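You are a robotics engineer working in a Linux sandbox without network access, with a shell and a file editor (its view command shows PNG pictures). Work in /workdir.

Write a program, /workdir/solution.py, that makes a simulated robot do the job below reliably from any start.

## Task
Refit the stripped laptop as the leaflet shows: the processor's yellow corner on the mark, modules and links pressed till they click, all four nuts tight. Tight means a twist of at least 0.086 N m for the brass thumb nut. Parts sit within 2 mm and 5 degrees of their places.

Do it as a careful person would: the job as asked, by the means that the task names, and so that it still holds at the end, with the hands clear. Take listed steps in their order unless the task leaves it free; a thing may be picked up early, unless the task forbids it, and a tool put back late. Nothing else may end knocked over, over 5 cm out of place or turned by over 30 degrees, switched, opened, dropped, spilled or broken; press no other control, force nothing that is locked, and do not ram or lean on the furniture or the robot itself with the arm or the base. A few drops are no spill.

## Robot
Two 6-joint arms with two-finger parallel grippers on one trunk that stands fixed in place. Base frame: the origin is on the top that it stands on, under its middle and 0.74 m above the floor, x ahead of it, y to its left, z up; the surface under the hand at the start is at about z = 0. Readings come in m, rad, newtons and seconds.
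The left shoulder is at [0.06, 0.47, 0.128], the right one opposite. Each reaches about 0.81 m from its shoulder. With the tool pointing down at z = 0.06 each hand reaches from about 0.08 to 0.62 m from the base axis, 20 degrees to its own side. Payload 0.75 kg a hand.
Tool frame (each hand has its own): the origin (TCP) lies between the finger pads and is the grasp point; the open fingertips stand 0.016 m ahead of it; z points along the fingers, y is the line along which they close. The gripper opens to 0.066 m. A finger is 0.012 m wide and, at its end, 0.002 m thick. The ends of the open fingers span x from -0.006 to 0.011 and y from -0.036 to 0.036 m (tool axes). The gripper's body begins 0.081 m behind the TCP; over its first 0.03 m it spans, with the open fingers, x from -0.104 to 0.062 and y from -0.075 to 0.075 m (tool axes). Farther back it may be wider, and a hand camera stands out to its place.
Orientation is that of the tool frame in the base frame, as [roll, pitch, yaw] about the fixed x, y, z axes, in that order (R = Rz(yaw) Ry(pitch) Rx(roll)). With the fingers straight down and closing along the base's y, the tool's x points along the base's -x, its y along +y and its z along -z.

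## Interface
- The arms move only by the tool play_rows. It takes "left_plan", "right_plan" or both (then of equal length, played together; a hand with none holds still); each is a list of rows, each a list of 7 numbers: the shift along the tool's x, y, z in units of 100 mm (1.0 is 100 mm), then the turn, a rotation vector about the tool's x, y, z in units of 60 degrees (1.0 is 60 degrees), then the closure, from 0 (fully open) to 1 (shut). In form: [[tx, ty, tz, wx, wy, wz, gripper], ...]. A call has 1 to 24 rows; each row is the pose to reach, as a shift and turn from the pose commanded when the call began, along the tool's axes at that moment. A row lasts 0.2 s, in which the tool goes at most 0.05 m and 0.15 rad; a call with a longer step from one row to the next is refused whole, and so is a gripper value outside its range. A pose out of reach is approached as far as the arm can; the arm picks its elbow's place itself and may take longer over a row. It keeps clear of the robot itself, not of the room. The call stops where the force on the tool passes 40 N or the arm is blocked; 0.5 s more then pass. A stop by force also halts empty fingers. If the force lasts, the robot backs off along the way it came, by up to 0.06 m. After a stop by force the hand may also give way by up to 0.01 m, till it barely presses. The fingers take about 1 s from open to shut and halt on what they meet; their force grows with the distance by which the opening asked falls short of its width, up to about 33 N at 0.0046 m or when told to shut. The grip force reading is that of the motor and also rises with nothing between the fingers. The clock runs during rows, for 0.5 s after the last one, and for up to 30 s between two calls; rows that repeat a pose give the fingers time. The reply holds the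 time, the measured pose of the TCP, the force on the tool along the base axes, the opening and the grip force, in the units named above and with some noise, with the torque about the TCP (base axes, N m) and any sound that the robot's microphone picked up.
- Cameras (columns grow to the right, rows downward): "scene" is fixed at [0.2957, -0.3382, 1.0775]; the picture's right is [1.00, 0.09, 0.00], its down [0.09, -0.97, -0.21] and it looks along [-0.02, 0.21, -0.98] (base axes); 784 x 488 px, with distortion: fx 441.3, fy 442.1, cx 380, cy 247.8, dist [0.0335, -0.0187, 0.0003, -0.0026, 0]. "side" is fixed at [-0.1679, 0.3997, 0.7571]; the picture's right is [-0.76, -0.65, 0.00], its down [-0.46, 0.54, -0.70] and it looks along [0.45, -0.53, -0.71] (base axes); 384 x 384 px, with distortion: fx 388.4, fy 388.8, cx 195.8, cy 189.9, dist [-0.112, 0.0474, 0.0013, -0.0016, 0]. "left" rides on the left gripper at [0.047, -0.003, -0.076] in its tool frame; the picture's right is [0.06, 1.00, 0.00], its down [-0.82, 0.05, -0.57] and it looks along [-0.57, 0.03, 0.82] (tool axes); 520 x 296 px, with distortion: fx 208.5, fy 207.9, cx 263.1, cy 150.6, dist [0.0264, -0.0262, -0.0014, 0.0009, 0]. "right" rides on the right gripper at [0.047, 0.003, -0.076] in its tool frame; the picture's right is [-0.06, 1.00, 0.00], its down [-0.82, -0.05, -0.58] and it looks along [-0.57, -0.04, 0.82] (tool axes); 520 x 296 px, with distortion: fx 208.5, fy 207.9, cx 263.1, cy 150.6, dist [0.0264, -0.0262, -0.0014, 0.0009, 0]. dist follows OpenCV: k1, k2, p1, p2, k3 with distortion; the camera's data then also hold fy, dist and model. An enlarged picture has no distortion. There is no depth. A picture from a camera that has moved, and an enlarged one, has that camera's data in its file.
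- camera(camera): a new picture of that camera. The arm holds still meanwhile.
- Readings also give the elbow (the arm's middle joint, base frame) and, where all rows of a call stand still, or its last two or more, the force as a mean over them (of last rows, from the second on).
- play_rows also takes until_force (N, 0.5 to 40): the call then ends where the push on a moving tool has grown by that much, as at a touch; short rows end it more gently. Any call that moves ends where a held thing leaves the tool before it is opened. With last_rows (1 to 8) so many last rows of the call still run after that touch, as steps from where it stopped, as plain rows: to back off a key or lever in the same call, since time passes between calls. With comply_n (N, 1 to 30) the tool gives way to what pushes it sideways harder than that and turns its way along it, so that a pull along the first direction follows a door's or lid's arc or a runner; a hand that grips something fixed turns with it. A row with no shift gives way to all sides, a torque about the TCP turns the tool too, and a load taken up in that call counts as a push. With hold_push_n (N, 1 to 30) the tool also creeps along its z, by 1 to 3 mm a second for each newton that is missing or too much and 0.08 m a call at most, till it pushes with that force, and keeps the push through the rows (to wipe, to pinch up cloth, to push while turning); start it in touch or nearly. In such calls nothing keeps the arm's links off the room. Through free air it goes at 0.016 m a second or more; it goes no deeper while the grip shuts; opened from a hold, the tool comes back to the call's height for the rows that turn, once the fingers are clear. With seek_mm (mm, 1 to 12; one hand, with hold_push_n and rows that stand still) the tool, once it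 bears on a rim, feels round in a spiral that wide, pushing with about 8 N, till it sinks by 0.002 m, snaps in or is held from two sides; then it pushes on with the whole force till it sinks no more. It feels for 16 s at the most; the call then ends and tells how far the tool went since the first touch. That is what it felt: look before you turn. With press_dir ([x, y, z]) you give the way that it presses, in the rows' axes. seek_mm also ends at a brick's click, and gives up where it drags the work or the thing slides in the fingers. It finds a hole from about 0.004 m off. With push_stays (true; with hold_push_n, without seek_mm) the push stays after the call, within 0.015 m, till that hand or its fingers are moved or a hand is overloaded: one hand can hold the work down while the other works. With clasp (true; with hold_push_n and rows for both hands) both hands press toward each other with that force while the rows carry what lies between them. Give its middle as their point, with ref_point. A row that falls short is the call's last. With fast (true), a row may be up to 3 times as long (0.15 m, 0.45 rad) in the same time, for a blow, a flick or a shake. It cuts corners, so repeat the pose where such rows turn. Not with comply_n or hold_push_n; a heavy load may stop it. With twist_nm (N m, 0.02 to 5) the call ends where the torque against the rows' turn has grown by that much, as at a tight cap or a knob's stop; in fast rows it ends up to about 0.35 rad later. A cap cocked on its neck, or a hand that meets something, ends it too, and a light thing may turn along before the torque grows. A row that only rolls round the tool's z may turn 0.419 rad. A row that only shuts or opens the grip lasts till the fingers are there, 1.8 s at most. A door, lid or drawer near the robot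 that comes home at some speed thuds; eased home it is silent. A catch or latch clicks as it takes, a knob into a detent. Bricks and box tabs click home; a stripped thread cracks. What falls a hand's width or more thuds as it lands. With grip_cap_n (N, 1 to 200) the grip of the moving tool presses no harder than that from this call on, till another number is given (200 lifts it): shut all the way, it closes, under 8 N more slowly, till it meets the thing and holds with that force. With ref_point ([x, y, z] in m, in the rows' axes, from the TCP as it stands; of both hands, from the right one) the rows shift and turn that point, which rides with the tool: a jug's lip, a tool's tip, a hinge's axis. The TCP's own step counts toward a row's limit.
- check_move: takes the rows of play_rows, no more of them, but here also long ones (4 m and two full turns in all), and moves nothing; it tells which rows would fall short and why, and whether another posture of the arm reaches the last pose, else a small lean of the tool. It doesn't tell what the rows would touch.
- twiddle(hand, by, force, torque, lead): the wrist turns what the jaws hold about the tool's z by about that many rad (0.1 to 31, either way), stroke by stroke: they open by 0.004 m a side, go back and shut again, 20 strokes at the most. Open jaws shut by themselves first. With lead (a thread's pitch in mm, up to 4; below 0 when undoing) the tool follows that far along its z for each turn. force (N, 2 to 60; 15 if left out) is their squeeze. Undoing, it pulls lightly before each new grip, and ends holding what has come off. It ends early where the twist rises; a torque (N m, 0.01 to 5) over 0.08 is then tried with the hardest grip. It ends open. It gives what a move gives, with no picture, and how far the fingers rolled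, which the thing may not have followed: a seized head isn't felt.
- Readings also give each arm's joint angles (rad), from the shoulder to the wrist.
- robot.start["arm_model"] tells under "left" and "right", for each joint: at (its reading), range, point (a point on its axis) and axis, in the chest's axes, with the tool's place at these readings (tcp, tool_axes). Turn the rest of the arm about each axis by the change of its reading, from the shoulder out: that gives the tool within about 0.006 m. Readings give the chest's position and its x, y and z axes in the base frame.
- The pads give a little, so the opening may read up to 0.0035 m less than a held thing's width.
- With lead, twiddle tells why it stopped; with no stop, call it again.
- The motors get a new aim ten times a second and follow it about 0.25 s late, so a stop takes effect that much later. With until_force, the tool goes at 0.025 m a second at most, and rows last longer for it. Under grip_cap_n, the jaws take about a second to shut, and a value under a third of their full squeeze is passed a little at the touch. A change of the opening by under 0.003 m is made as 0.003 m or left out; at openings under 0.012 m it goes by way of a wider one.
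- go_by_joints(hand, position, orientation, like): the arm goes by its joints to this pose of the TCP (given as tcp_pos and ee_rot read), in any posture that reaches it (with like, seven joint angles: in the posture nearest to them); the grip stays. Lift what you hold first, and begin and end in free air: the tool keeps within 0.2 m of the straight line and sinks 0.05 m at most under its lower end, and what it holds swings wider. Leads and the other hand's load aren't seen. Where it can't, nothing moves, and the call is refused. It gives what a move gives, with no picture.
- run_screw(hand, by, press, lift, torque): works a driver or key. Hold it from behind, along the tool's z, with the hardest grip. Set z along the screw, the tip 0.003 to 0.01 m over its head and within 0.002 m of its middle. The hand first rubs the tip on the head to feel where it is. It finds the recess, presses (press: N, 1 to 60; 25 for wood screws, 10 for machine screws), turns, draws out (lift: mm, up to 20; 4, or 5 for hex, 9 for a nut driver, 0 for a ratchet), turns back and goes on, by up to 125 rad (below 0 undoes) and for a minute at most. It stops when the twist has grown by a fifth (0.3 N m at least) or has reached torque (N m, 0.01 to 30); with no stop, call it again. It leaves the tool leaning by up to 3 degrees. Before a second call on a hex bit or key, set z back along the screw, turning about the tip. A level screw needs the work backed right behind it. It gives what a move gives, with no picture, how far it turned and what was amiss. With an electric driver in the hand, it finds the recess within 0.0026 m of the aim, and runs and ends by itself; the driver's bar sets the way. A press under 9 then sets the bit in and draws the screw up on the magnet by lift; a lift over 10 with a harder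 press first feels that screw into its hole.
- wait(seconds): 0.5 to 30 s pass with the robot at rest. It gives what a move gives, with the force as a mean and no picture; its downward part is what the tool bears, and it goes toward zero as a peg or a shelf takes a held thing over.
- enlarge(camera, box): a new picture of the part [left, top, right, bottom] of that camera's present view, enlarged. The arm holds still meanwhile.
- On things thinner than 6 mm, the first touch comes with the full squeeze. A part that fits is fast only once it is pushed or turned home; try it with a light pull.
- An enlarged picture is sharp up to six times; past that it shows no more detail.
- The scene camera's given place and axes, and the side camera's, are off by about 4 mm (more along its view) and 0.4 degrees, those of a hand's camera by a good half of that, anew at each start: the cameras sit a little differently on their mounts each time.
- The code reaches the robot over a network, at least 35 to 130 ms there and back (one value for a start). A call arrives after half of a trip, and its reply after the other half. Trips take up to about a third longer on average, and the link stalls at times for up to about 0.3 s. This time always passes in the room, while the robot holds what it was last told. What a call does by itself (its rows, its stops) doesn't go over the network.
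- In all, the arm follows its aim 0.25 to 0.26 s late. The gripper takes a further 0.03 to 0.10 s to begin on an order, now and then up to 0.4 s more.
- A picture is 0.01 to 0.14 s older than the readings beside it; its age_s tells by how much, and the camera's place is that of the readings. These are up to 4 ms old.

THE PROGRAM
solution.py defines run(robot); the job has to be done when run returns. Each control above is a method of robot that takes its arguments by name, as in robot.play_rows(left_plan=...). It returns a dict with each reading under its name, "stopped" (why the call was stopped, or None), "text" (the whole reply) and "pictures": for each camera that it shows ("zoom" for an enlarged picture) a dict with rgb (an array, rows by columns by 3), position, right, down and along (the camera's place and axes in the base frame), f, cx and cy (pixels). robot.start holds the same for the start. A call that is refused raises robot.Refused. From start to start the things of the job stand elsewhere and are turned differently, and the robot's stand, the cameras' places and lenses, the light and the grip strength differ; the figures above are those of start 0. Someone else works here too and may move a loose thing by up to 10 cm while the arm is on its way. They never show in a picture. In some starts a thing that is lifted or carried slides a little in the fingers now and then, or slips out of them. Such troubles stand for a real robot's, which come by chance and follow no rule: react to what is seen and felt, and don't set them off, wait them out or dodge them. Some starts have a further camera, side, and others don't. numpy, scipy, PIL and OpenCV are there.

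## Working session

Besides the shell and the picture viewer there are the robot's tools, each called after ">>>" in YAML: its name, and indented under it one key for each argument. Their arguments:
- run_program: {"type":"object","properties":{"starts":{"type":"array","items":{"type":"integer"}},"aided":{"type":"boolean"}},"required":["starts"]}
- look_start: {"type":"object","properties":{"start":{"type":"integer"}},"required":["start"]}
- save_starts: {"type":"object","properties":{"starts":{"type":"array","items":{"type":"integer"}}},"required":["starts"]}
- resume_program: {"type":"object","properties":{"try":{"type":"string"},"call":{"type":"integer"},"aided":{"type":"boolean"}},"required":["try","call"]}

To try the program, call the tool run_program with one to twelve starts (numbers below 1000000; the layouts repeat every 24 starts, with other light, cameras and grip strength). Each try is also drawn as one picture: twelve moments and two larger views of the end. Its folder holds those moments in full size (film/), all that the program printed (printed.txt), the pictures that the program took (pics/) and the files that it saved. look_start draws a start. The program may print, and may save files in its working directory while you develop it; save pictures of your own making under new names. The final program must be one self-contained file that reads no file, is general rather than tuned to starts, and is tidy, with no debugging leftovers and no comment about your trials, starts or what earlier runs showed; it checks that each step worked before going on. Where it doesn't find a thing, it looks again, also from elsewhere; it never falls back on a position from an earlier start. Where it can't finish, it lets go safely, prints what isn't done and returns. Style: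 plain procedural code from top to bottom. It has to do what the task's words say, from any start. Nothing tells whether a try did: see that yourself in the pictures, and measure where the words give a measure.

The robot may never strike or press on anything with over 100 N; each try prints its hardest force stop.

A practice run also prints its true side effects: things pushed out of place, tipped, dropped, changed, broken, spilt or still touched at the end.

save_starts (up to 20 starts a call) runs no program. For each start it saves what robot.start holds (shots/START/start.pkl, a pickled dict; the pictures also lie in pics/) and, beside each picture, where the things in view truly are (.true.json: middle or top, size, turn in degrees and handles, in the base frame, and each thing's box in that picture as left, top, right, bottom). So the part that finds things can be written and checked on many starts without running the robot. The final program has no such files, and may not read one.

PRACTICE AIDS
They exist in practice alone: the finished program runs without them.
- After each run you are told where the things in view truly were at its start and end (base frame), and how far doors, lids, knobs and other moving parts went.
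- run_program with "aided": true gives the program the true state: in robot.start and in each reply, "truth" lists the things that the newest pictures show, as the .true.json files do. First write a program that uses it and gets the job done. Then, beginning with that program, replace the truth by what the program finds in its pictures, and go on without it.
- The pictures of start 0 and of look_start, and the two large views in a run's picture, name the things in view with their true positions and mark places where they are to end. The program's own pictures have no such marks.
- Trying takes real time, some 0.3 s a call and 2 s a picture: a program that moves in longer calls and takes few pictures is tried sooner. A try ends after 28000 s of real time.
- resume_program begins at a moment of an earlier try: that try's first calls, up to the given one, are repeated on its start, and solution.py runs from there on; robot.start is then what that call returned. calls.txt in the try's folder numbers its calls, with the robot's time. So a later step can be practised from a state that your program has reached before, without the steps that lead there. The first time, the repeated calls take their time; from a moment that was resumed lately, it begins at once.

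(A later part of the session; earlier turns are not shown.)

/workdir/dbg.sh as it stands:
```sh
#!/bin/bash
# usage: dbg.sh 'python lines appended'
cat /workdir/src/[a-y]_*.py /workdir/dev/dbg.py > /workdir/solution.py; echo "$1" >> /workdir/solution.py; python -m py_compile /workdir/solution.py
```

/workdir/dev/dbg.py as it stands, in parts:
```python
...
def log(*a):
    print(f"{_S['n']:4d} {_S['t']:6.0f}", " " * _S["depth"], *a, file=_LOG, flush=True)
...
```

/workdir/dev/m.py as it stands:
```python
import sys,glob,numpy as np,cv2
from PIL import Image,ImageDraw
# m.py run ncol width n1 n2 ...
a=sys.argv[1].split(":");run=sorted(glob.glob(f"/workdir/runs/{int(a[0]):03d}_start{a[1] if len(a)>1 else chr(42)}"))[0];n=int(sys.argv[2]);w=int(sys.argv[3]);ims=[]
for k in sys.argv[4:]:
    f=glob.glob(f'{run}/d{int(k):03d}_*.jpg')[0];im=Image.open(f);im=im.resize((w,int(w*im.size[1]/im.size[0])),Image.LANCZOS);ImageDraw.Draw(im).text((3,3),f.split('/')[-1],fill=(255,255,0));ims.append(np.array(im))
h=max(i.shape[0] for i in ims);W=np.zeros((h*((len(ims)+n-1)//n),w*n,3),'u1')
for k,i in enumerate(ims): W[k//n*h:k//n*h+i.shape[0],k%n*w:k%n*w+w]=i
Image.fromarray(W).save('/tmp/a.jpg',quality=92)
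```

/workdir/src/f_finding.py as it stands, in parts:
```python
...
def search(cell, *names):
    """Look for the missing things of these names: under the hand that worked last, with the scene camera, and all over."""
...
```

```bash
cd /workdir && awk '/===== blue/{p=1} /===== red/{p=0} p' runs/030_start48/log.txt | cut -c1-200; awk '$1>100 && $1<172' runs/030_start48/fine.txt | cut -c1-130; awk '/===== blue/{p=1} /===== red/{p=0} p' runs/030_start57/log.txt | grep -v -E "opening|travel" | cut -c1-200
```

```text
  72    118  ===== blue speaker 0
  73    118   plan blue speaker [-249.8 -132.6 5.5 h-126.2 t11.6] left lean 28 cost 2.2 final True open 66 hold [-2.   0.  21.4] goal [-138.0 -76.0 17.0 h0.0 t0.0] 0s
  75    127     park right
  77    132    travel None off [0.1 1.2 1.4] rot [-0.3  0.3 -0. ] F [-1.6  4.   0. ]
  78    133    opening 66.0 -> 65.9 grip 0.1
  80    134    recognise bluespeaker [-250.1 -133.1 5.7 h-126.4 t10.9] s0.62 d [0.6 0.  0.3][-0.1 -0.9 -0.2] d032_rbluespeaker
  80    134   spot -> True
  81    134   plan blue speaker [-250.1 -133.1 5.7 h-126.4 t10.9] left lean 28 cost 2.0 final True open 66 hold [-2.   0.  21.4] goal [-138.0 -76.0 17.0 h0.0 t0.0] 0s
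  82    138    travel None off [0.5 0.5 2.1] rot [-0.2  0.1  0.2] F [ 0.2 -1.   0.9]
  84    139    match bluespeaker [-250.2 -133.1 5.6 h-126.3 t10.8] s0.75 d [ 0.  -0.1 -0.1][-0.  -0.1  0.1] d033_bluespeaker
  85    140    opening 66.0 -> 65.9 grip 0.0
  93    147     steer True 8 off [ 0.2 -1.3  1. ] rot [ 0.1 -0.1 -0.2] F [0.  0.1 3. ]
  95    148     lower 2 off [ 0.1  0.2 -0.2] rot [ 0.2 -0.2 -0.2] F [ 0.7 -1.9  1.7]
  96    150     opening 0.0 -> 56.7 grip 32.1
  96    150    grip -> True
  97    151   take -> True
  99    157    travel None off [2.8 0.2 0.7] rot [0.5 0.3 0.1] F [-0.1 -1.   1.7]
 101    158    learn left True share 0.80 tip moved [-0.  -0.1  0.2][-0.  0.  0.] d034_learn
 103    160    match bluespeaker [-137.5 -73.1 40.5 h0.1 t2.5] s0.70 d [ 0.3 -0.  -0.4][-0.4 -2.1 -0. ] d035_bluespeaker
 114    169    steer True 11 off [ 0.2  0.1 -1.2] rot [ 0.1 -0.3 -0.2] F [-0.2  0.8  1.3]
 117    171    lower 3 off [ 0.3 -0.9  6.9] rot [0.2 0.2 0.2] F [-2.4  6.7  9.1]
 118    172    travel None off [ 2.2  0.  -1. ] rot [0.1 0.  0.2] F [ 0.5 -0.2 -3.6]
 120    173    learn left True share 0.85 tip moved [-0.1 -0.1 -0.1][0. 0. 0.] d036_learn
 122    174    match bluespeaker [-137.7 -73.5 41.0 h-0.2 t0.6] s0.69 d [ 0.1  0.  -0. ][ 0.1 -0.4 -0. ] d037_bluespeaker
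 133    184    steer True 11 off [-0.7  0.2 -0.5] rot [-0.2 -0.  -0.2] F [-0.3  0.5  0.8]
 136    186    lower 3 off [ 0.2 -1.3  7.4] rot [-0.   0.3  0.1] F [-0.3  3.6  6.2]
 137    187    travel None off [ 0.3 -1.2 -0.6] rot [-0.1 -0.   0.4] F [ 0.4 -0.9 -3.5]
 139    188    learn left True share 0.82 tip moved [-0.   0.  -0.1][-0.  0.  0.] d038_learn
 141    189    match bluespeaker [-136.5 -75.6 41.5 h-0.3 t0.3] s0.70 d [ 0.  0. -0.][ 0.1 -0.1  0. ] d039_bluespeaker
 143    191    travel None off [ 1.1 -0.9 -1. ] rot [0.1 0.  0.1] F [ 0.3 -0.5 -3.7]
 145    192    learn left True share 0.90 tip moved [ 0.1 -0.1 -0.2][-0.  0.  0.] d040_learn
 147    193    match bluespeaker [-136.7 -74.6 87.1 h-0.3 t0.4] s0.73 d [ 0.  -0.1 -0.2][-0.3 -0.2 -0.1] d041_bluespeaker
 149    195    travel None off [ 0.6 -2.7 -0. ] rot [0.1 0.  0.4] F [ 0.2 -0.8  1.2]
 165    209    steer True 16 off [ 0.3  0.1 -1.2] rot [ 0.2 -0.1 -0. ] F [-1.  -0.6  1.3]
 170    213    lower 5 off [0.  0.5 0.6] rot [0.1 0.1 0. ] F [-0.7  1.9  5.3]
 170    213   put -> True
 172    215   opening 62.9 -> 62.9 grip 0.1
 174    218    opening 66.0 -> 65.9 grip 0.0
 176    219    learn left True share 0.83 tip moved [-0.2 -0.1 -0.1][-0. -0. -0.] d042_learn
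 178    220    match bluespeaker [-137.6 -75.7 17.2 h-0.1 t0.3] s0.71 d [0.4 0.3 0.2][-0.3  0.  -0.1] d043_bluespeaker
 178    220    match bluespeaker [-137.6 -75.7 17.2 h-0.1 t0.3] s0.71 d [ 0.1  0.2 -0.4][-0.3  0.1 -0.1] d044_bluespeaker
 178    220   inspect -> [0.5 0.2 0.1 0.3]
 178    220   settle True None
 178    220  RESULT blue speaker 0 True [-137.6 -75.7 17.2 h-0.1 t0.3] truth [233.  -8.  23.] z[0.017, 0.029] yaw -90.0 tilt 0
104 steer l 1 off [-0.  -1.3 12.2] rot [0.2 0.1 0.1] F [-1.2  3.5 -0.4] dcmd [-13.7  10.4 -44.7  67.8  51.7 -66.4] dq [-15.9  13.4
105 steer l 1 off [ 0.4 -1.8  9. ] rot [0.3 0.3 0.5] F [-0.5 -0.4  2.4] dcmd [  2.3   4.4  17.3  -8.8 -15.5   9.5] dq [  0.2   5.1
106 steer l 1 off [-0.5 -1.2  7. ] rot [0.  0.2 0.2] F [-1.3  0.1  1. ] dcmd [ 1.4  1.8  3.2 -3.9  0.5 -0.2] dq [ 0.2  2.6  2.5 -6
107 steer l 1 off [0.3 1.3 4.3] rot [ 0.  -0.1 -0.2] F [-0.2 -1.2  1.8] dcmd [ 0.9  3.2  3.2 -1.8 -4.7  1.7] dq [ 3.2  0.2  8.4 -0
108 steer l 1 off [0.6 1.5 3.3] rot [-0.1 -0.1 -0.2] F [-0.6  0.5  1.4] dcmd [-0.6  5.   0.7 -2.8 -5.8  4. ] dq [ 1.7  2.1  0.7 -4
109 steer l 1 off [1.  0.9 1.3] rot [-0.   0.  -0.3] F [ 0.2 -1.   1.5] dcmd [-1.3  5.9  1.5 -2.  -8.2  2.9] dq [ 0.3  4.6  0.8 -2
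110 steer l 2 off [ 0.5  1.6 10.5] rot [ 0.1 -0.2  0.1] F [ 0.8 -0.8 -3.1] dcmd [ -3.3 -42.3 -24.1  17.8  29.7 -16. ] dq [ -1.8 -1
111 steer l 1 off [0.1 1.1 7.6] rot [-0.1 -0.2  0.2] F [ 0.6 -1.2  2.1] dcmd [ 1.8 30.5 14.8 -8.4 -9.6  5.8] dq [-0.1  6.3  0.9 -6
112 steer l 1 off [0.7 0.8 5.7] rot [ 0.1 -0.1 -0.2] F [-0.3 -0.8  1.4] dcmd [ -0.9   4.8   2.6  -3.3 -10.    0.4] dq [ 0.1  3.5  
113 steer l 1 off [0.9 0.8 3.1] rot [ 0.2 -0.1 -0.2] F [ 0.6 -0.3  1.7] dcmd [-0.7  5.1  3.  -4.3 -8.6  5.8] dq [-0.4  4.2  3.4 -0
114 steer l 1 off [ 0.2  0.1 -1.2] rot [ 0.1 -0.3 -0.2] F [-0.2  0.8  1.3] dcmd [-0.5  5.3  2.8 -5.7 -8.   6.8] dq [-1.9  9.4  0.6
115 lower l 1 off [ 0.6 -1.2  8.7] rot [ 0.3 -0.  -0.1] F [ 0.2 -1.6  1.7] dcmd [ 0.4  3.9  4.2 -6.3 -9.   8.1] dq [ -1.5   3.9   
116 lower l 1 off [ 0.2 -1.   7.2] rot [0.2 0.1 0.3] F [-0.6  2.2  3.6] dcmd [ 0.   4.4  2.6 -2.9 -6.7  3.6] dq [ 0.4  1.7  3.5 -6
117 lower l 1 off [ 0.3 -0.9  6.9] rot [0.2 0.2 0.2] F [-2.4  6.7  9.1] dcmd [ 0.   4.4  2.5 -3.  -6.7  3.6] dq [ 0.9  0.1  2.  -4
123 steer l 1 off [ 1.4  1.1 12.8] rot [-0.1 -0.   0.3] F [-0.5 -0.2 -2.7] dcmd [-1.6  0.3 -3.4  6.2 10.1 -8.1] dq [ 0.4 -0.4 -2.5
124 steer l 1 off [ 1.2 -1.5 10.3] rot [0.2 0.3 0.4] F [ 0.1 -1.3  1.3] dcmd [ -4.8  31.7  13.2  -8.5 -14.9   9.1] dq [ -4.2   7.7
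125 steer l 1 off [-0.4 -0.8  7. ] rot [ 0.1 -0.   0.5] F [0.3 0.3 1.7] dcmd [-0.4  2.3  5.3 -2.6 -3.6 -1.7] dq [-2.8  3.9  4.4  0
126 steer l 1 off [-1.   0.7  4.2] rot [ 0.1 -0.1  0.1] F [ 0.2 -0.7  1.5] dcmd [ 1.   3.1  3.9 -4.1 -6.4  1.8] dq [-0.8  0.3 10. 
127 steer l 1 off [-1.7  0.4  2.8] rot [-0.  -0.2  0.1] F [-0.6 -0.4  2. ] dcmd [ 1.4  4.9  0.7 -5.3 -5.2  5.8] dq [-0.7  3.4 -0.6
128 steer l 1 off [-1.8  0.3  0.4] rot [-0.  -0.2  0.1] F [0.1 0.6 0.8] dcmd [ 1.7  5.3  2.2 -5.  -8.2  6.2] dq [-0.5  4.6  1.5 -0
129 steer l 2 off [1.  1.2 9.5] rot [-0.  -0.1 -0. ] F [ 0.2 -0.7 -3.1] dcmd [  6.3 -41.3 -27.   23.7  33.6 -19. ] dq [  7.4 -15.2
130 steer l 1 off [-0.1  1.1  6.5] rot [ 0. -0. -0.] F [-0.4 -1.4  2. ] dcmd [ -4.4  30.2  18.7 -19.5 -16.2  13.7] dq [ -2.3   3.3
131 steer l 1 off [-0.5  1.8  3.3] rot [-0.  -0.2 -0.1] F [-0.3  0.9  1.6] dcmd [-0.5  5.2 -0.8 -1.4 -4.4  1.6] dq [-0.5  4.7  3.4
132 steer l 1 off [-0.5  1.7  1.2] rot [-0.1 -0.3 -0.1] F [-1.4  1.4  0.9] dcmd [-0.1  4.5  0.  -3.  -6.2  4. ] dq [ 0.8  4.3  1.1
133 steer l 1 off [-0.7  0.2 -0.5] rot [-0.2 -0.  -0.2] F [-0.3  0.5  0.8] dcmd [-0.4  4.4  0.7 -2.  -7.3  3.1] dq [-0.8  5.6 -1. 
134 lower l 1 off [-0.2 -0.9 10.5] rot [-0.1  0.3 -0.3] F [0.1 1.  0.8] dcmd [-0.1  4.4  2.7 -0.7 -7.9  2.8] dq [ 0.2  1.6  0.2 -3
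135 lower l 1 off [-0.  -1.1  7.5] rot [-0.   0.1 -0.3] F [1.2 1.8 1.6] dcmd [ 0.   4.3  2.6 -2.8 -6.7  3.4] dq [-0.8  6.2  0.8  1
136 lower l 1 off [ 0.2 -1.3  7.4] rot [-0.   0.3  0.1] F [-0.3  3.6  6.2] dcmd [ 0.   4.4  2.6 -2.8 -6.7  3.5] dq [ 0.7  0.2  0.9
150 steer l 1 off [ 1.6 -1.   9.1] rot [0.1 0.  0.4] F [0.4 1.4 1.1] dcmd [ 1.3  6.4 -0.3 -1.6 -6.1  1.7] dq [  3.    5.    6.8  -
151 steer l 1 off [ 1.7 -0.5  7.4] rot [0.1 0.  0.1] F [0.4 0.1 1. ] dcmd [-1.1  0.3  5.9 -3.1 -5.1 -2.1] dq [ 0.4  1.4  3.8 -1.3 
152 steer l 1 off [1.3 0.8 5.4] rot [ 0.3  0.  -0.1] F [ 0.2 -1.4  1.4] dcmd [-0.9  2.9  4.7 -3.4 -6.7  2.1] dq [-0.4 -0.8  9.   0
153 steer l 1 off [-0.   0.4  4. ] rot [ 0.2  0.1 -0. ] F [ 0.2 -1.2  1.1] dcmd [-0.7  5.2  1.9 -4.8 -5.9  5.1] dq [-2.6  1.1  4.2
154 steer l 1 off [-1.5  0.7 -0.5] rot [-0.2 -0.1 -0.1] F [0.3 0.  0.4] dcmd [ 0.5  6.7  1.3 -4.6 -5.9  5.4] dq [ -0.1   8.5   1.9
155 steer l 2 off [ 0.8  0.5 12.1] rot [-0.1  0.1  0.2] F [ 0.7 -0.2 -2.9] dcmd [  1.1 -40.6 -28.6  22.5  33.4 -17.3] dq [  4.7 -1
156 steer l 1 off [ 0.9  2.  10. ] rot [ 0.  -0.  -0.2] F [ 0.1 -1.1  1.5] dcmd [ -0.6  25.1  16.2 -11.7  -8.2   5.7] dq [ 0.  -0.
157 steer l 1 off [0.6 1.2 9.1] rot [ 0.1  0.1 -0.2] F [-0.2  0.4  1.2] dcmd [-2.4  7.1 -1.3 -0.8 -6.1  2.2] dq [-1.8  2.   1.3  0
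158 steer l 1 off [-1.3  0.5  4.5] rot [-0.4 -0.1  0.2] F [-0.4  1.   1.1] dcmd [-0.8  7.   0.7 -2.5 -6.4  4. ] dq [ -1.5  10.7  -
159 steer l 1 off [-1.1  0.   2.5] rot [-0.3 -0.1  0.3] F [0.3 0.4 1.7] dcmd [-0.1  4.   2.5  1.1 -8.7 -1.2] dq [-0.5  4.6  0.3  0
160 steer l 1 off [ 0.6 -0.9  0.2] rot [ 0.3 -0.  -0.1] F [0.4 0.  1.9] dcmd [ 0.1  3.8  3.5 -0.2 -9.1 -0.7] dq [ -1.5   5.2   0.9
161 steer l 2 off [-0.6 -1.2  9.9] rot [-0.   0.1 -0.2] F [-0.5  0.6 -2.7] dcmd [  1.7 -47.  -21.6   1.9  38.5  -2.3] dq [ -0.2 -1
162 steer l 1 off [ 0.  -0.9  6.2] rot [0.2 0.2 0. ] F [ 0.5 -0.2  1. ] dcmd [ -0.9  33.9  14.8   1.4 -17.9  -1.8] dq [  0.5   4.5
163 steer l 1 off [-0.3 -0.4  5.1] rot [0.  0.1 0.1] F [ 1.3 -0.2  1.5] dcmd [ 0.9  2.6  1.1 -2.1 -0.   2.6] dq [ 0.4  1.4  1.3 -2
164 steer l 1 off [ 0.3 -0.4  1.7] rot [ 0.1 -0.  -0. ] F [0.6 0.3 1.8] dcmd [ 0.4  4.3  2.4 -2.2 -5.4  2.4] dq [ 0.2  6.8  0.9  0
165 steer l 1 off [ 0.3  0.1 -1.2] rot [ 0.2 -0.1 -0. ] F [-1.  -0.6  1.3] dcmd [ 0.3  3.1  3.2 -3.6 -5.6  4.3] dq [-0.8  3.9  4.4
166 lower l 1 off [-0.   0.6  8.3] rot [ 0.2 -0.1 -0.1] F [0.4 0.2 1. ] dcmd [ 0.7  4.3  3.  -6.6 -6.6  7.2] dq [ 0.3  1.4  5.  -4
167 lower l 1 off [-0.4  0.7  4.8] rot [-0.1 -0.2 -0. ] F [-0.1 -0.8  1.2] dcmd [ 0.   4.3  2.7 -2.6 -6.7  3.2] dq [ 1.6  7.1  1. 
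168 lower l 1 off [0.3 0.2 4.1] rot [-0.  -0.1 -0. ] F [0.  0.3 1.9] dcmd [ 0.   4.4  2.6 -2.7 -6.7  3.3] dq [ 0.2  2.4 -0.8  1.2 
169 lower l 1 off [-0.1  0.2  1.9] rot [-0.  -0.  -0.1] F [ 0.9 -0.9  0.8] dcmd [ 0.   4.4  2.5 -2.7 -6.7  3.3] dq [-0.7  2.8  4.7
170 lower l 1 off [0.  0.5 0.6] rot [0.1 0.1 0. ] F [-0.7  1.9  5.3] dcmd [ 0.   4.5  2.4 -2.8 -6.6  3.4] dq [ 0.4  0.8  4.6 -2.5 
  69    116  ===== blue speaker 0
  71    116   plan blue speaker [-293.4 -205.9 4.8 h-137.0 t0.1] left lean 10 cost 0.7 final True open 50 hold [-0.  -3.1 20.2] goal [-138.0 -76.0 17.0 h0.0 t0.0] 0s
  73    125     park right
  78    130    recognise bluespeaker [-297.9 -205.0 1.2 h-137.6 t0.1] s0.78 d [ 2.7 -3.7 -3.6][-0.1 -0.2 -0.5] d032_rbluespeaker
  78    130   spot -> True
  79    130   plan blue speaker [-297.9 -205.0 1.2 h-137.6 t0.1] left lean 10 cost 0.4 final True open 50 hold [-0.  -3.1 20.2] goal [-138.0 -76.0 17.0 h0.0 t0.0] 0s
  82    134    match bluespeaker [-298.1 -205.0 1.2 h-137.6 t0.1] s-0.21 d [ 0.1 -0.1  0.1][-0.  0.  0.] d033_bluespeaker
  82    134   take -> False
  83    134   plan blue speaker [-297.9 -205.0 1.2 h-137.6 t0.1] left lean 10 cost 0.6 final True open 50 hold [ -0.  -11.1  21.4] goal [-138.0 -76.0 17.0 h0.0 t0.0] 0s
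  87    138    recognise bluespeaker [-297.9 -205.0 1.2 h42.4 t0.0] s-0.21 d [0. 0. 0.][  0.1  -0.2 180. ] d034_rbluespeaker
  87    138   spot -> False
  92    144        adopt bluespeaker [-345.7 -267.4 0.7 h-117.1 t1.9] [0.65]
  92    144    survey 6s d035_survey bluespea0.65 processo0.10 bluespea-0.01
  92    144   search -> True 6s
  94    144   plan blue speaker [-345.7 -267.4 0.7 h-117.1 t1.9] left lean 28 cost 4.6 final True open 66 hold [-2.   0.  21.4] goal [-138.0 -76.0 17.0 h0.0 t0.0] 3s
  99    157    recognise bluespeaker [-345.5 -268.2 0.5 h-117.1 t0.1] s0.69 d [ 0.6  0.5 -0.2][ 0.8 -1.6 -0.1] d036_rbluespeaker
  99    157   spot -> True
 101    157   plan blue speaker [-345.5 -268.2 0.5 h-117.1 t0.1] left lean 28 cost 3.9 final True open 66 hold [-2.   0.  21.4] goal [-138.0 -76.0 17.0 h0.0 t0.0] 3s
 104    164    match bluespeaker [-345.5 -268.0 0.5 h-117.1 t0.6] s0.77 d [-0.1 -0.1  0. ][-0.4  0.2  0. ] d037_bluespeaker
 112    170     steer True 7 off [-0.5 -0.   0.3] rot [-0.1  0.5 -0.1] F [-0.2  0.4  2. ]
 113    171     lower 1 off [ 0.  -0.1  0.3] rot [-0.   0.2 -0.2] F [ 1.4 -1.5  1.3]
 114    173    grip -> True
 115    174   take -> True
 119    180    learn left True share 0.82 tip moved [-0.2  0.2  0. ][-0.1  0.   0. ] d038_learn
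 121    182    match bluespeaker [-138.4 -74.0 41.3 h0.2 t0.4] s0.81 d [ 0.2  0.  -0.3][-0.1  0.1  0. ] d039_bluespeaker
 126    186    steer True 5 off [ 0.4 -0.1  0.2] rot [ 0.2 -0.   0.2] F [ 0.1 -0.3  2. ]
 132    191    lower 6 off [ 0.  -0.7  0.3] rot [-0.2  0.4 -0.2] F [-1.4  8.  12.7]
 132    191   put -> True
 138    197    learn left True share 0.86 tip moved [ 0.  -0.2 -0.1][-0.  0.  0.] d040_learn
 140    198    match bluespeaker [-137.5 -75.8 17.6 h-0.0 t0.4] s0.72 d [0.5 0.2 0.6][-0.3  0.2 -0. ] d041_bluespeaker
 140    198    match bluespeaker [-137.5 -75.8 17.6 h-0.0 t0.4] s0.72 d [-0.3  0.2  0.3][-0.   0.6 -0.1] d042_bluespeaker
 140    198   inspect -> [0.5 0.6 0.  0.4]
 140    198   settle True None
 140    198  RESULT blue speaker 0 True [-137.5 -75.8 17.6 h-0.0 t0.4] truth [233.  92.  23.] z[0.017, 0.029] yaw -90.0 tilt 0
```

```bash
cd /workdir && python dev/m.py 30:48 3 640 34 35 37 39 41 43
```

```text
(no output)
```

View /tmp/a.jpg

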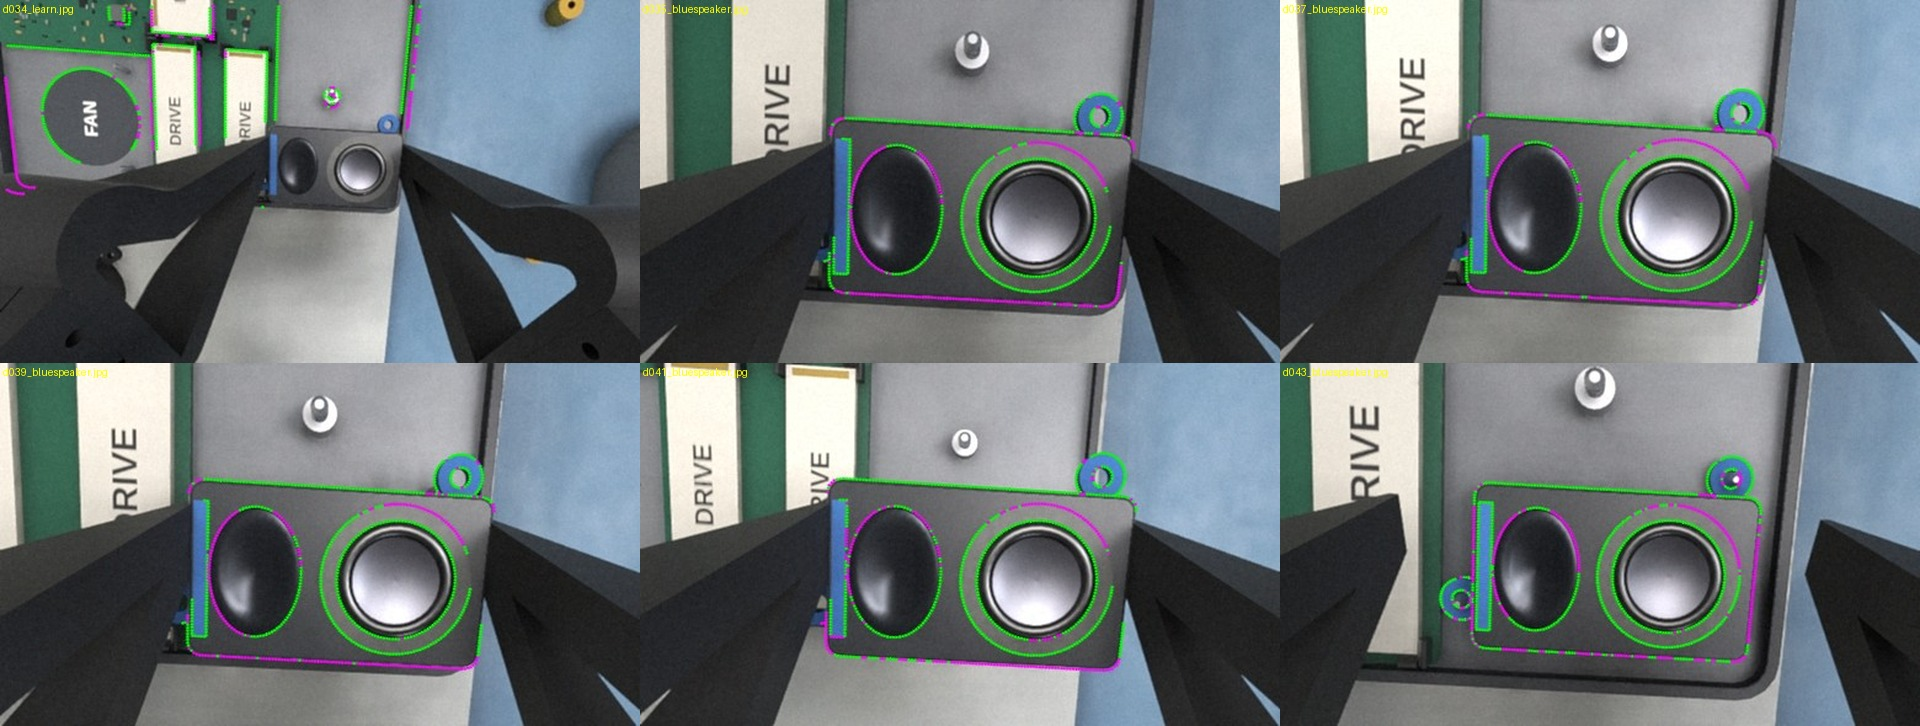

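```bash
cd /workdir && cat > dev/t75.py <<'EOF'
import sys,glob,re,collections,numpy as np
np.set_printoptions(precision=2,suppress=True)
rows=collections.OrderedDict(); hand=None
for r in sys.argv[1:]:
  for d in sorted(glob.glob(f"/workdir/runs/{int(r):03d}_start*")):
    lows=[]
    for l in open(d+"/log.txt"):
        if "=====" in l: lows=[]; hold=False
        if "take -> True" in l: hold=True
        m=re.search(r"lower \d+ off \[\s*(\S+)\s+(\S+)\s+(\S+?)\s*\].*F \[\s*(\S+)\s+(\S+)\s+(\S+?)\s*\]",l)
        if m and hold: lows.append([float(x) for x in m.groups()])
        if "put ->" in l: hold=False
        m=re.search(r"RESULT (.*) True \[(\S+) (\S+) (\S+) h(\S+)",l)
        if m: rows.setdefault(m[1],[]).append(([float(x) for x in m.groups()[1:]],lows))
for k,v in rows.items():
    a=np.array([x[0] for x in v]); first=np.array([x[1][0] for x in v if x[1]]); last=np.array([x[1][-1] for x in v if x[1]])
    print(f"{k:16s}",len(a),"med",np.median(a,0)[:3],"mad",np.median(np.abs(a-np.median(a,0)),0)[:3],"puts",np.mean([len(x[1]) for x in v]).round(2),"last off uv",np.array([-np.median(last[:,1]),np.median(last[:,0]),np.median(last[:,2])]),"F uv",np.array([-np.mean(last[:,4]),np.mean(last[:,3])]))
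EOF
python dev/t75.py 27 29 30
```

```text
blue speaker 0   26 med [-138.   -75.8   17.3] mad [0.4 0.2 0.1] puts 1.88 last off uv [0.4  0.1  0.65] F uv [-0.92 -0.07]
red speaker 0    26 med [137.9  -75.85  17.5 ] mad [0.2  0.35 0.2 ] puts 4.69 last off uv [-0.15  0.25  0.8 ] F uv [ 1.76 -0.93]
fan 0            26 med [-119.8   66.2   16.9] mad [0.25 0.1  0.1 ] puts 1.46 last off uv [ 0.2  -0.05 -0.2 ] F uv [-0.85 -0.97]
fan 1            24 med [120.05  66.    16.9 ] mad [0.15 0.3  0.25] puts 1.46 last off uv [-0.1   0.1   0.05] F uv [ 0.05 -0.04]
port board 0     23 med [128.9  10.2  17.2] mad [0.2 0.1 0.2] puts 2.04 last off uv [-0.   0.2  0.4] F uv [ 1.76 -1.46]
processor 0      23 med [-0.2 62.  22.8] mad [0.1 0.2 0.2] puts 1.35 last off uv [-0.4  0.3  0.2] F uv [-0.04  0.29]
heat sink 0      23 med [-0.3 62.  18.2] mad [0.4 0.5 0.3] puts 1.26 last off uv [-1.   0.4  0.2] F uv [ 1.63 -0.71]
nut 0            23 med [33.2 46.1 29.7] mad [0.1 0.1 0.3] puts 1.74 last off uv [-0.4  0.  -1.4] F uv [ 0.36 -0.48]
nut 1            23 med [-32.9  45.9  29.9] mad [0.1 0.2 0.2] puts 2.09 last off uv [-0.3  0.4 -3.1] F uv [-0.14  0.48]
radio card 0     22 med [120.   -31.    23.25] mad [0.1  0.1  0.25] puts 1.27 last off uv [0.65 0.05 1.4 ] F uv [-1.81 -1.17]
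drive 0          22 med [-119.     15.1    22.65] mad [0.1  0.1  0.05] puts 1.14 last off uv [-0.95  0.25  1.3 ] F uv [1.3  0.02]
drive 1          21 med [-119.   -22.9   23.1] mad [0.1 0.1 0.4] puts 1.33 last off uv [-0.8  0.1  1.3] F uv [ 1.58 -0.46]
memory module 0  20 med [-40.    11.1   22.85] mad [0.1  0.1  0.15] puts 1.2 last off uv [0.75 0.8  1.3 ] F uv [-1.33 -0.52]
memory module 1  20 med [39.85 11.1  23.  ] mad [0.2  0.05 0.15] puts 1.25 last off uv [1.05 0.4  1.3 ] F uv [-1.55 -0.24]
battery 0        19 med [  0.  -69.8  17.2] mad [0.3 0.3 0.2] puts 7.58 last off uv [0.4 0.2 0.1] F uv [-1.35 -0.55]
nut 2            19 med [101.4 -70.2  30.6] mad [0.2 0.1 0.2] puts 1.89 last off uv [-0.   0.3 -2.2] F uv [ 1.38 -0.76]
nut 3            16 med [-101.2  -70.3   30.5] mad [0.1 0.1 0.2] puts 1.75 last off uv [ 0.05 -0.15 -2.3 ] F uv [-0.28 -0.27]
red link 0       15 med [  0.  -28.9  22.6] mad [0.1 0.2 0.3] puts 1.33 last off uv [0.1 0.2 0.7] F uv [ 0.57 -0.38]
yellow link 0    15 med [96.  10.1 22.4] mad [0.3 0.1 0.5] puts 1.2 last off uv [-0.3 -0.1  0.8] F uv [ 0.81 -0.9 ]
```

```bash
cd /workdir && ./dbg.sh '' && cp -r src /tmp/src_031 && df -h /workdir | tail -1
```

```text
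/dev/vda        252G   28G   54G  35% /
```

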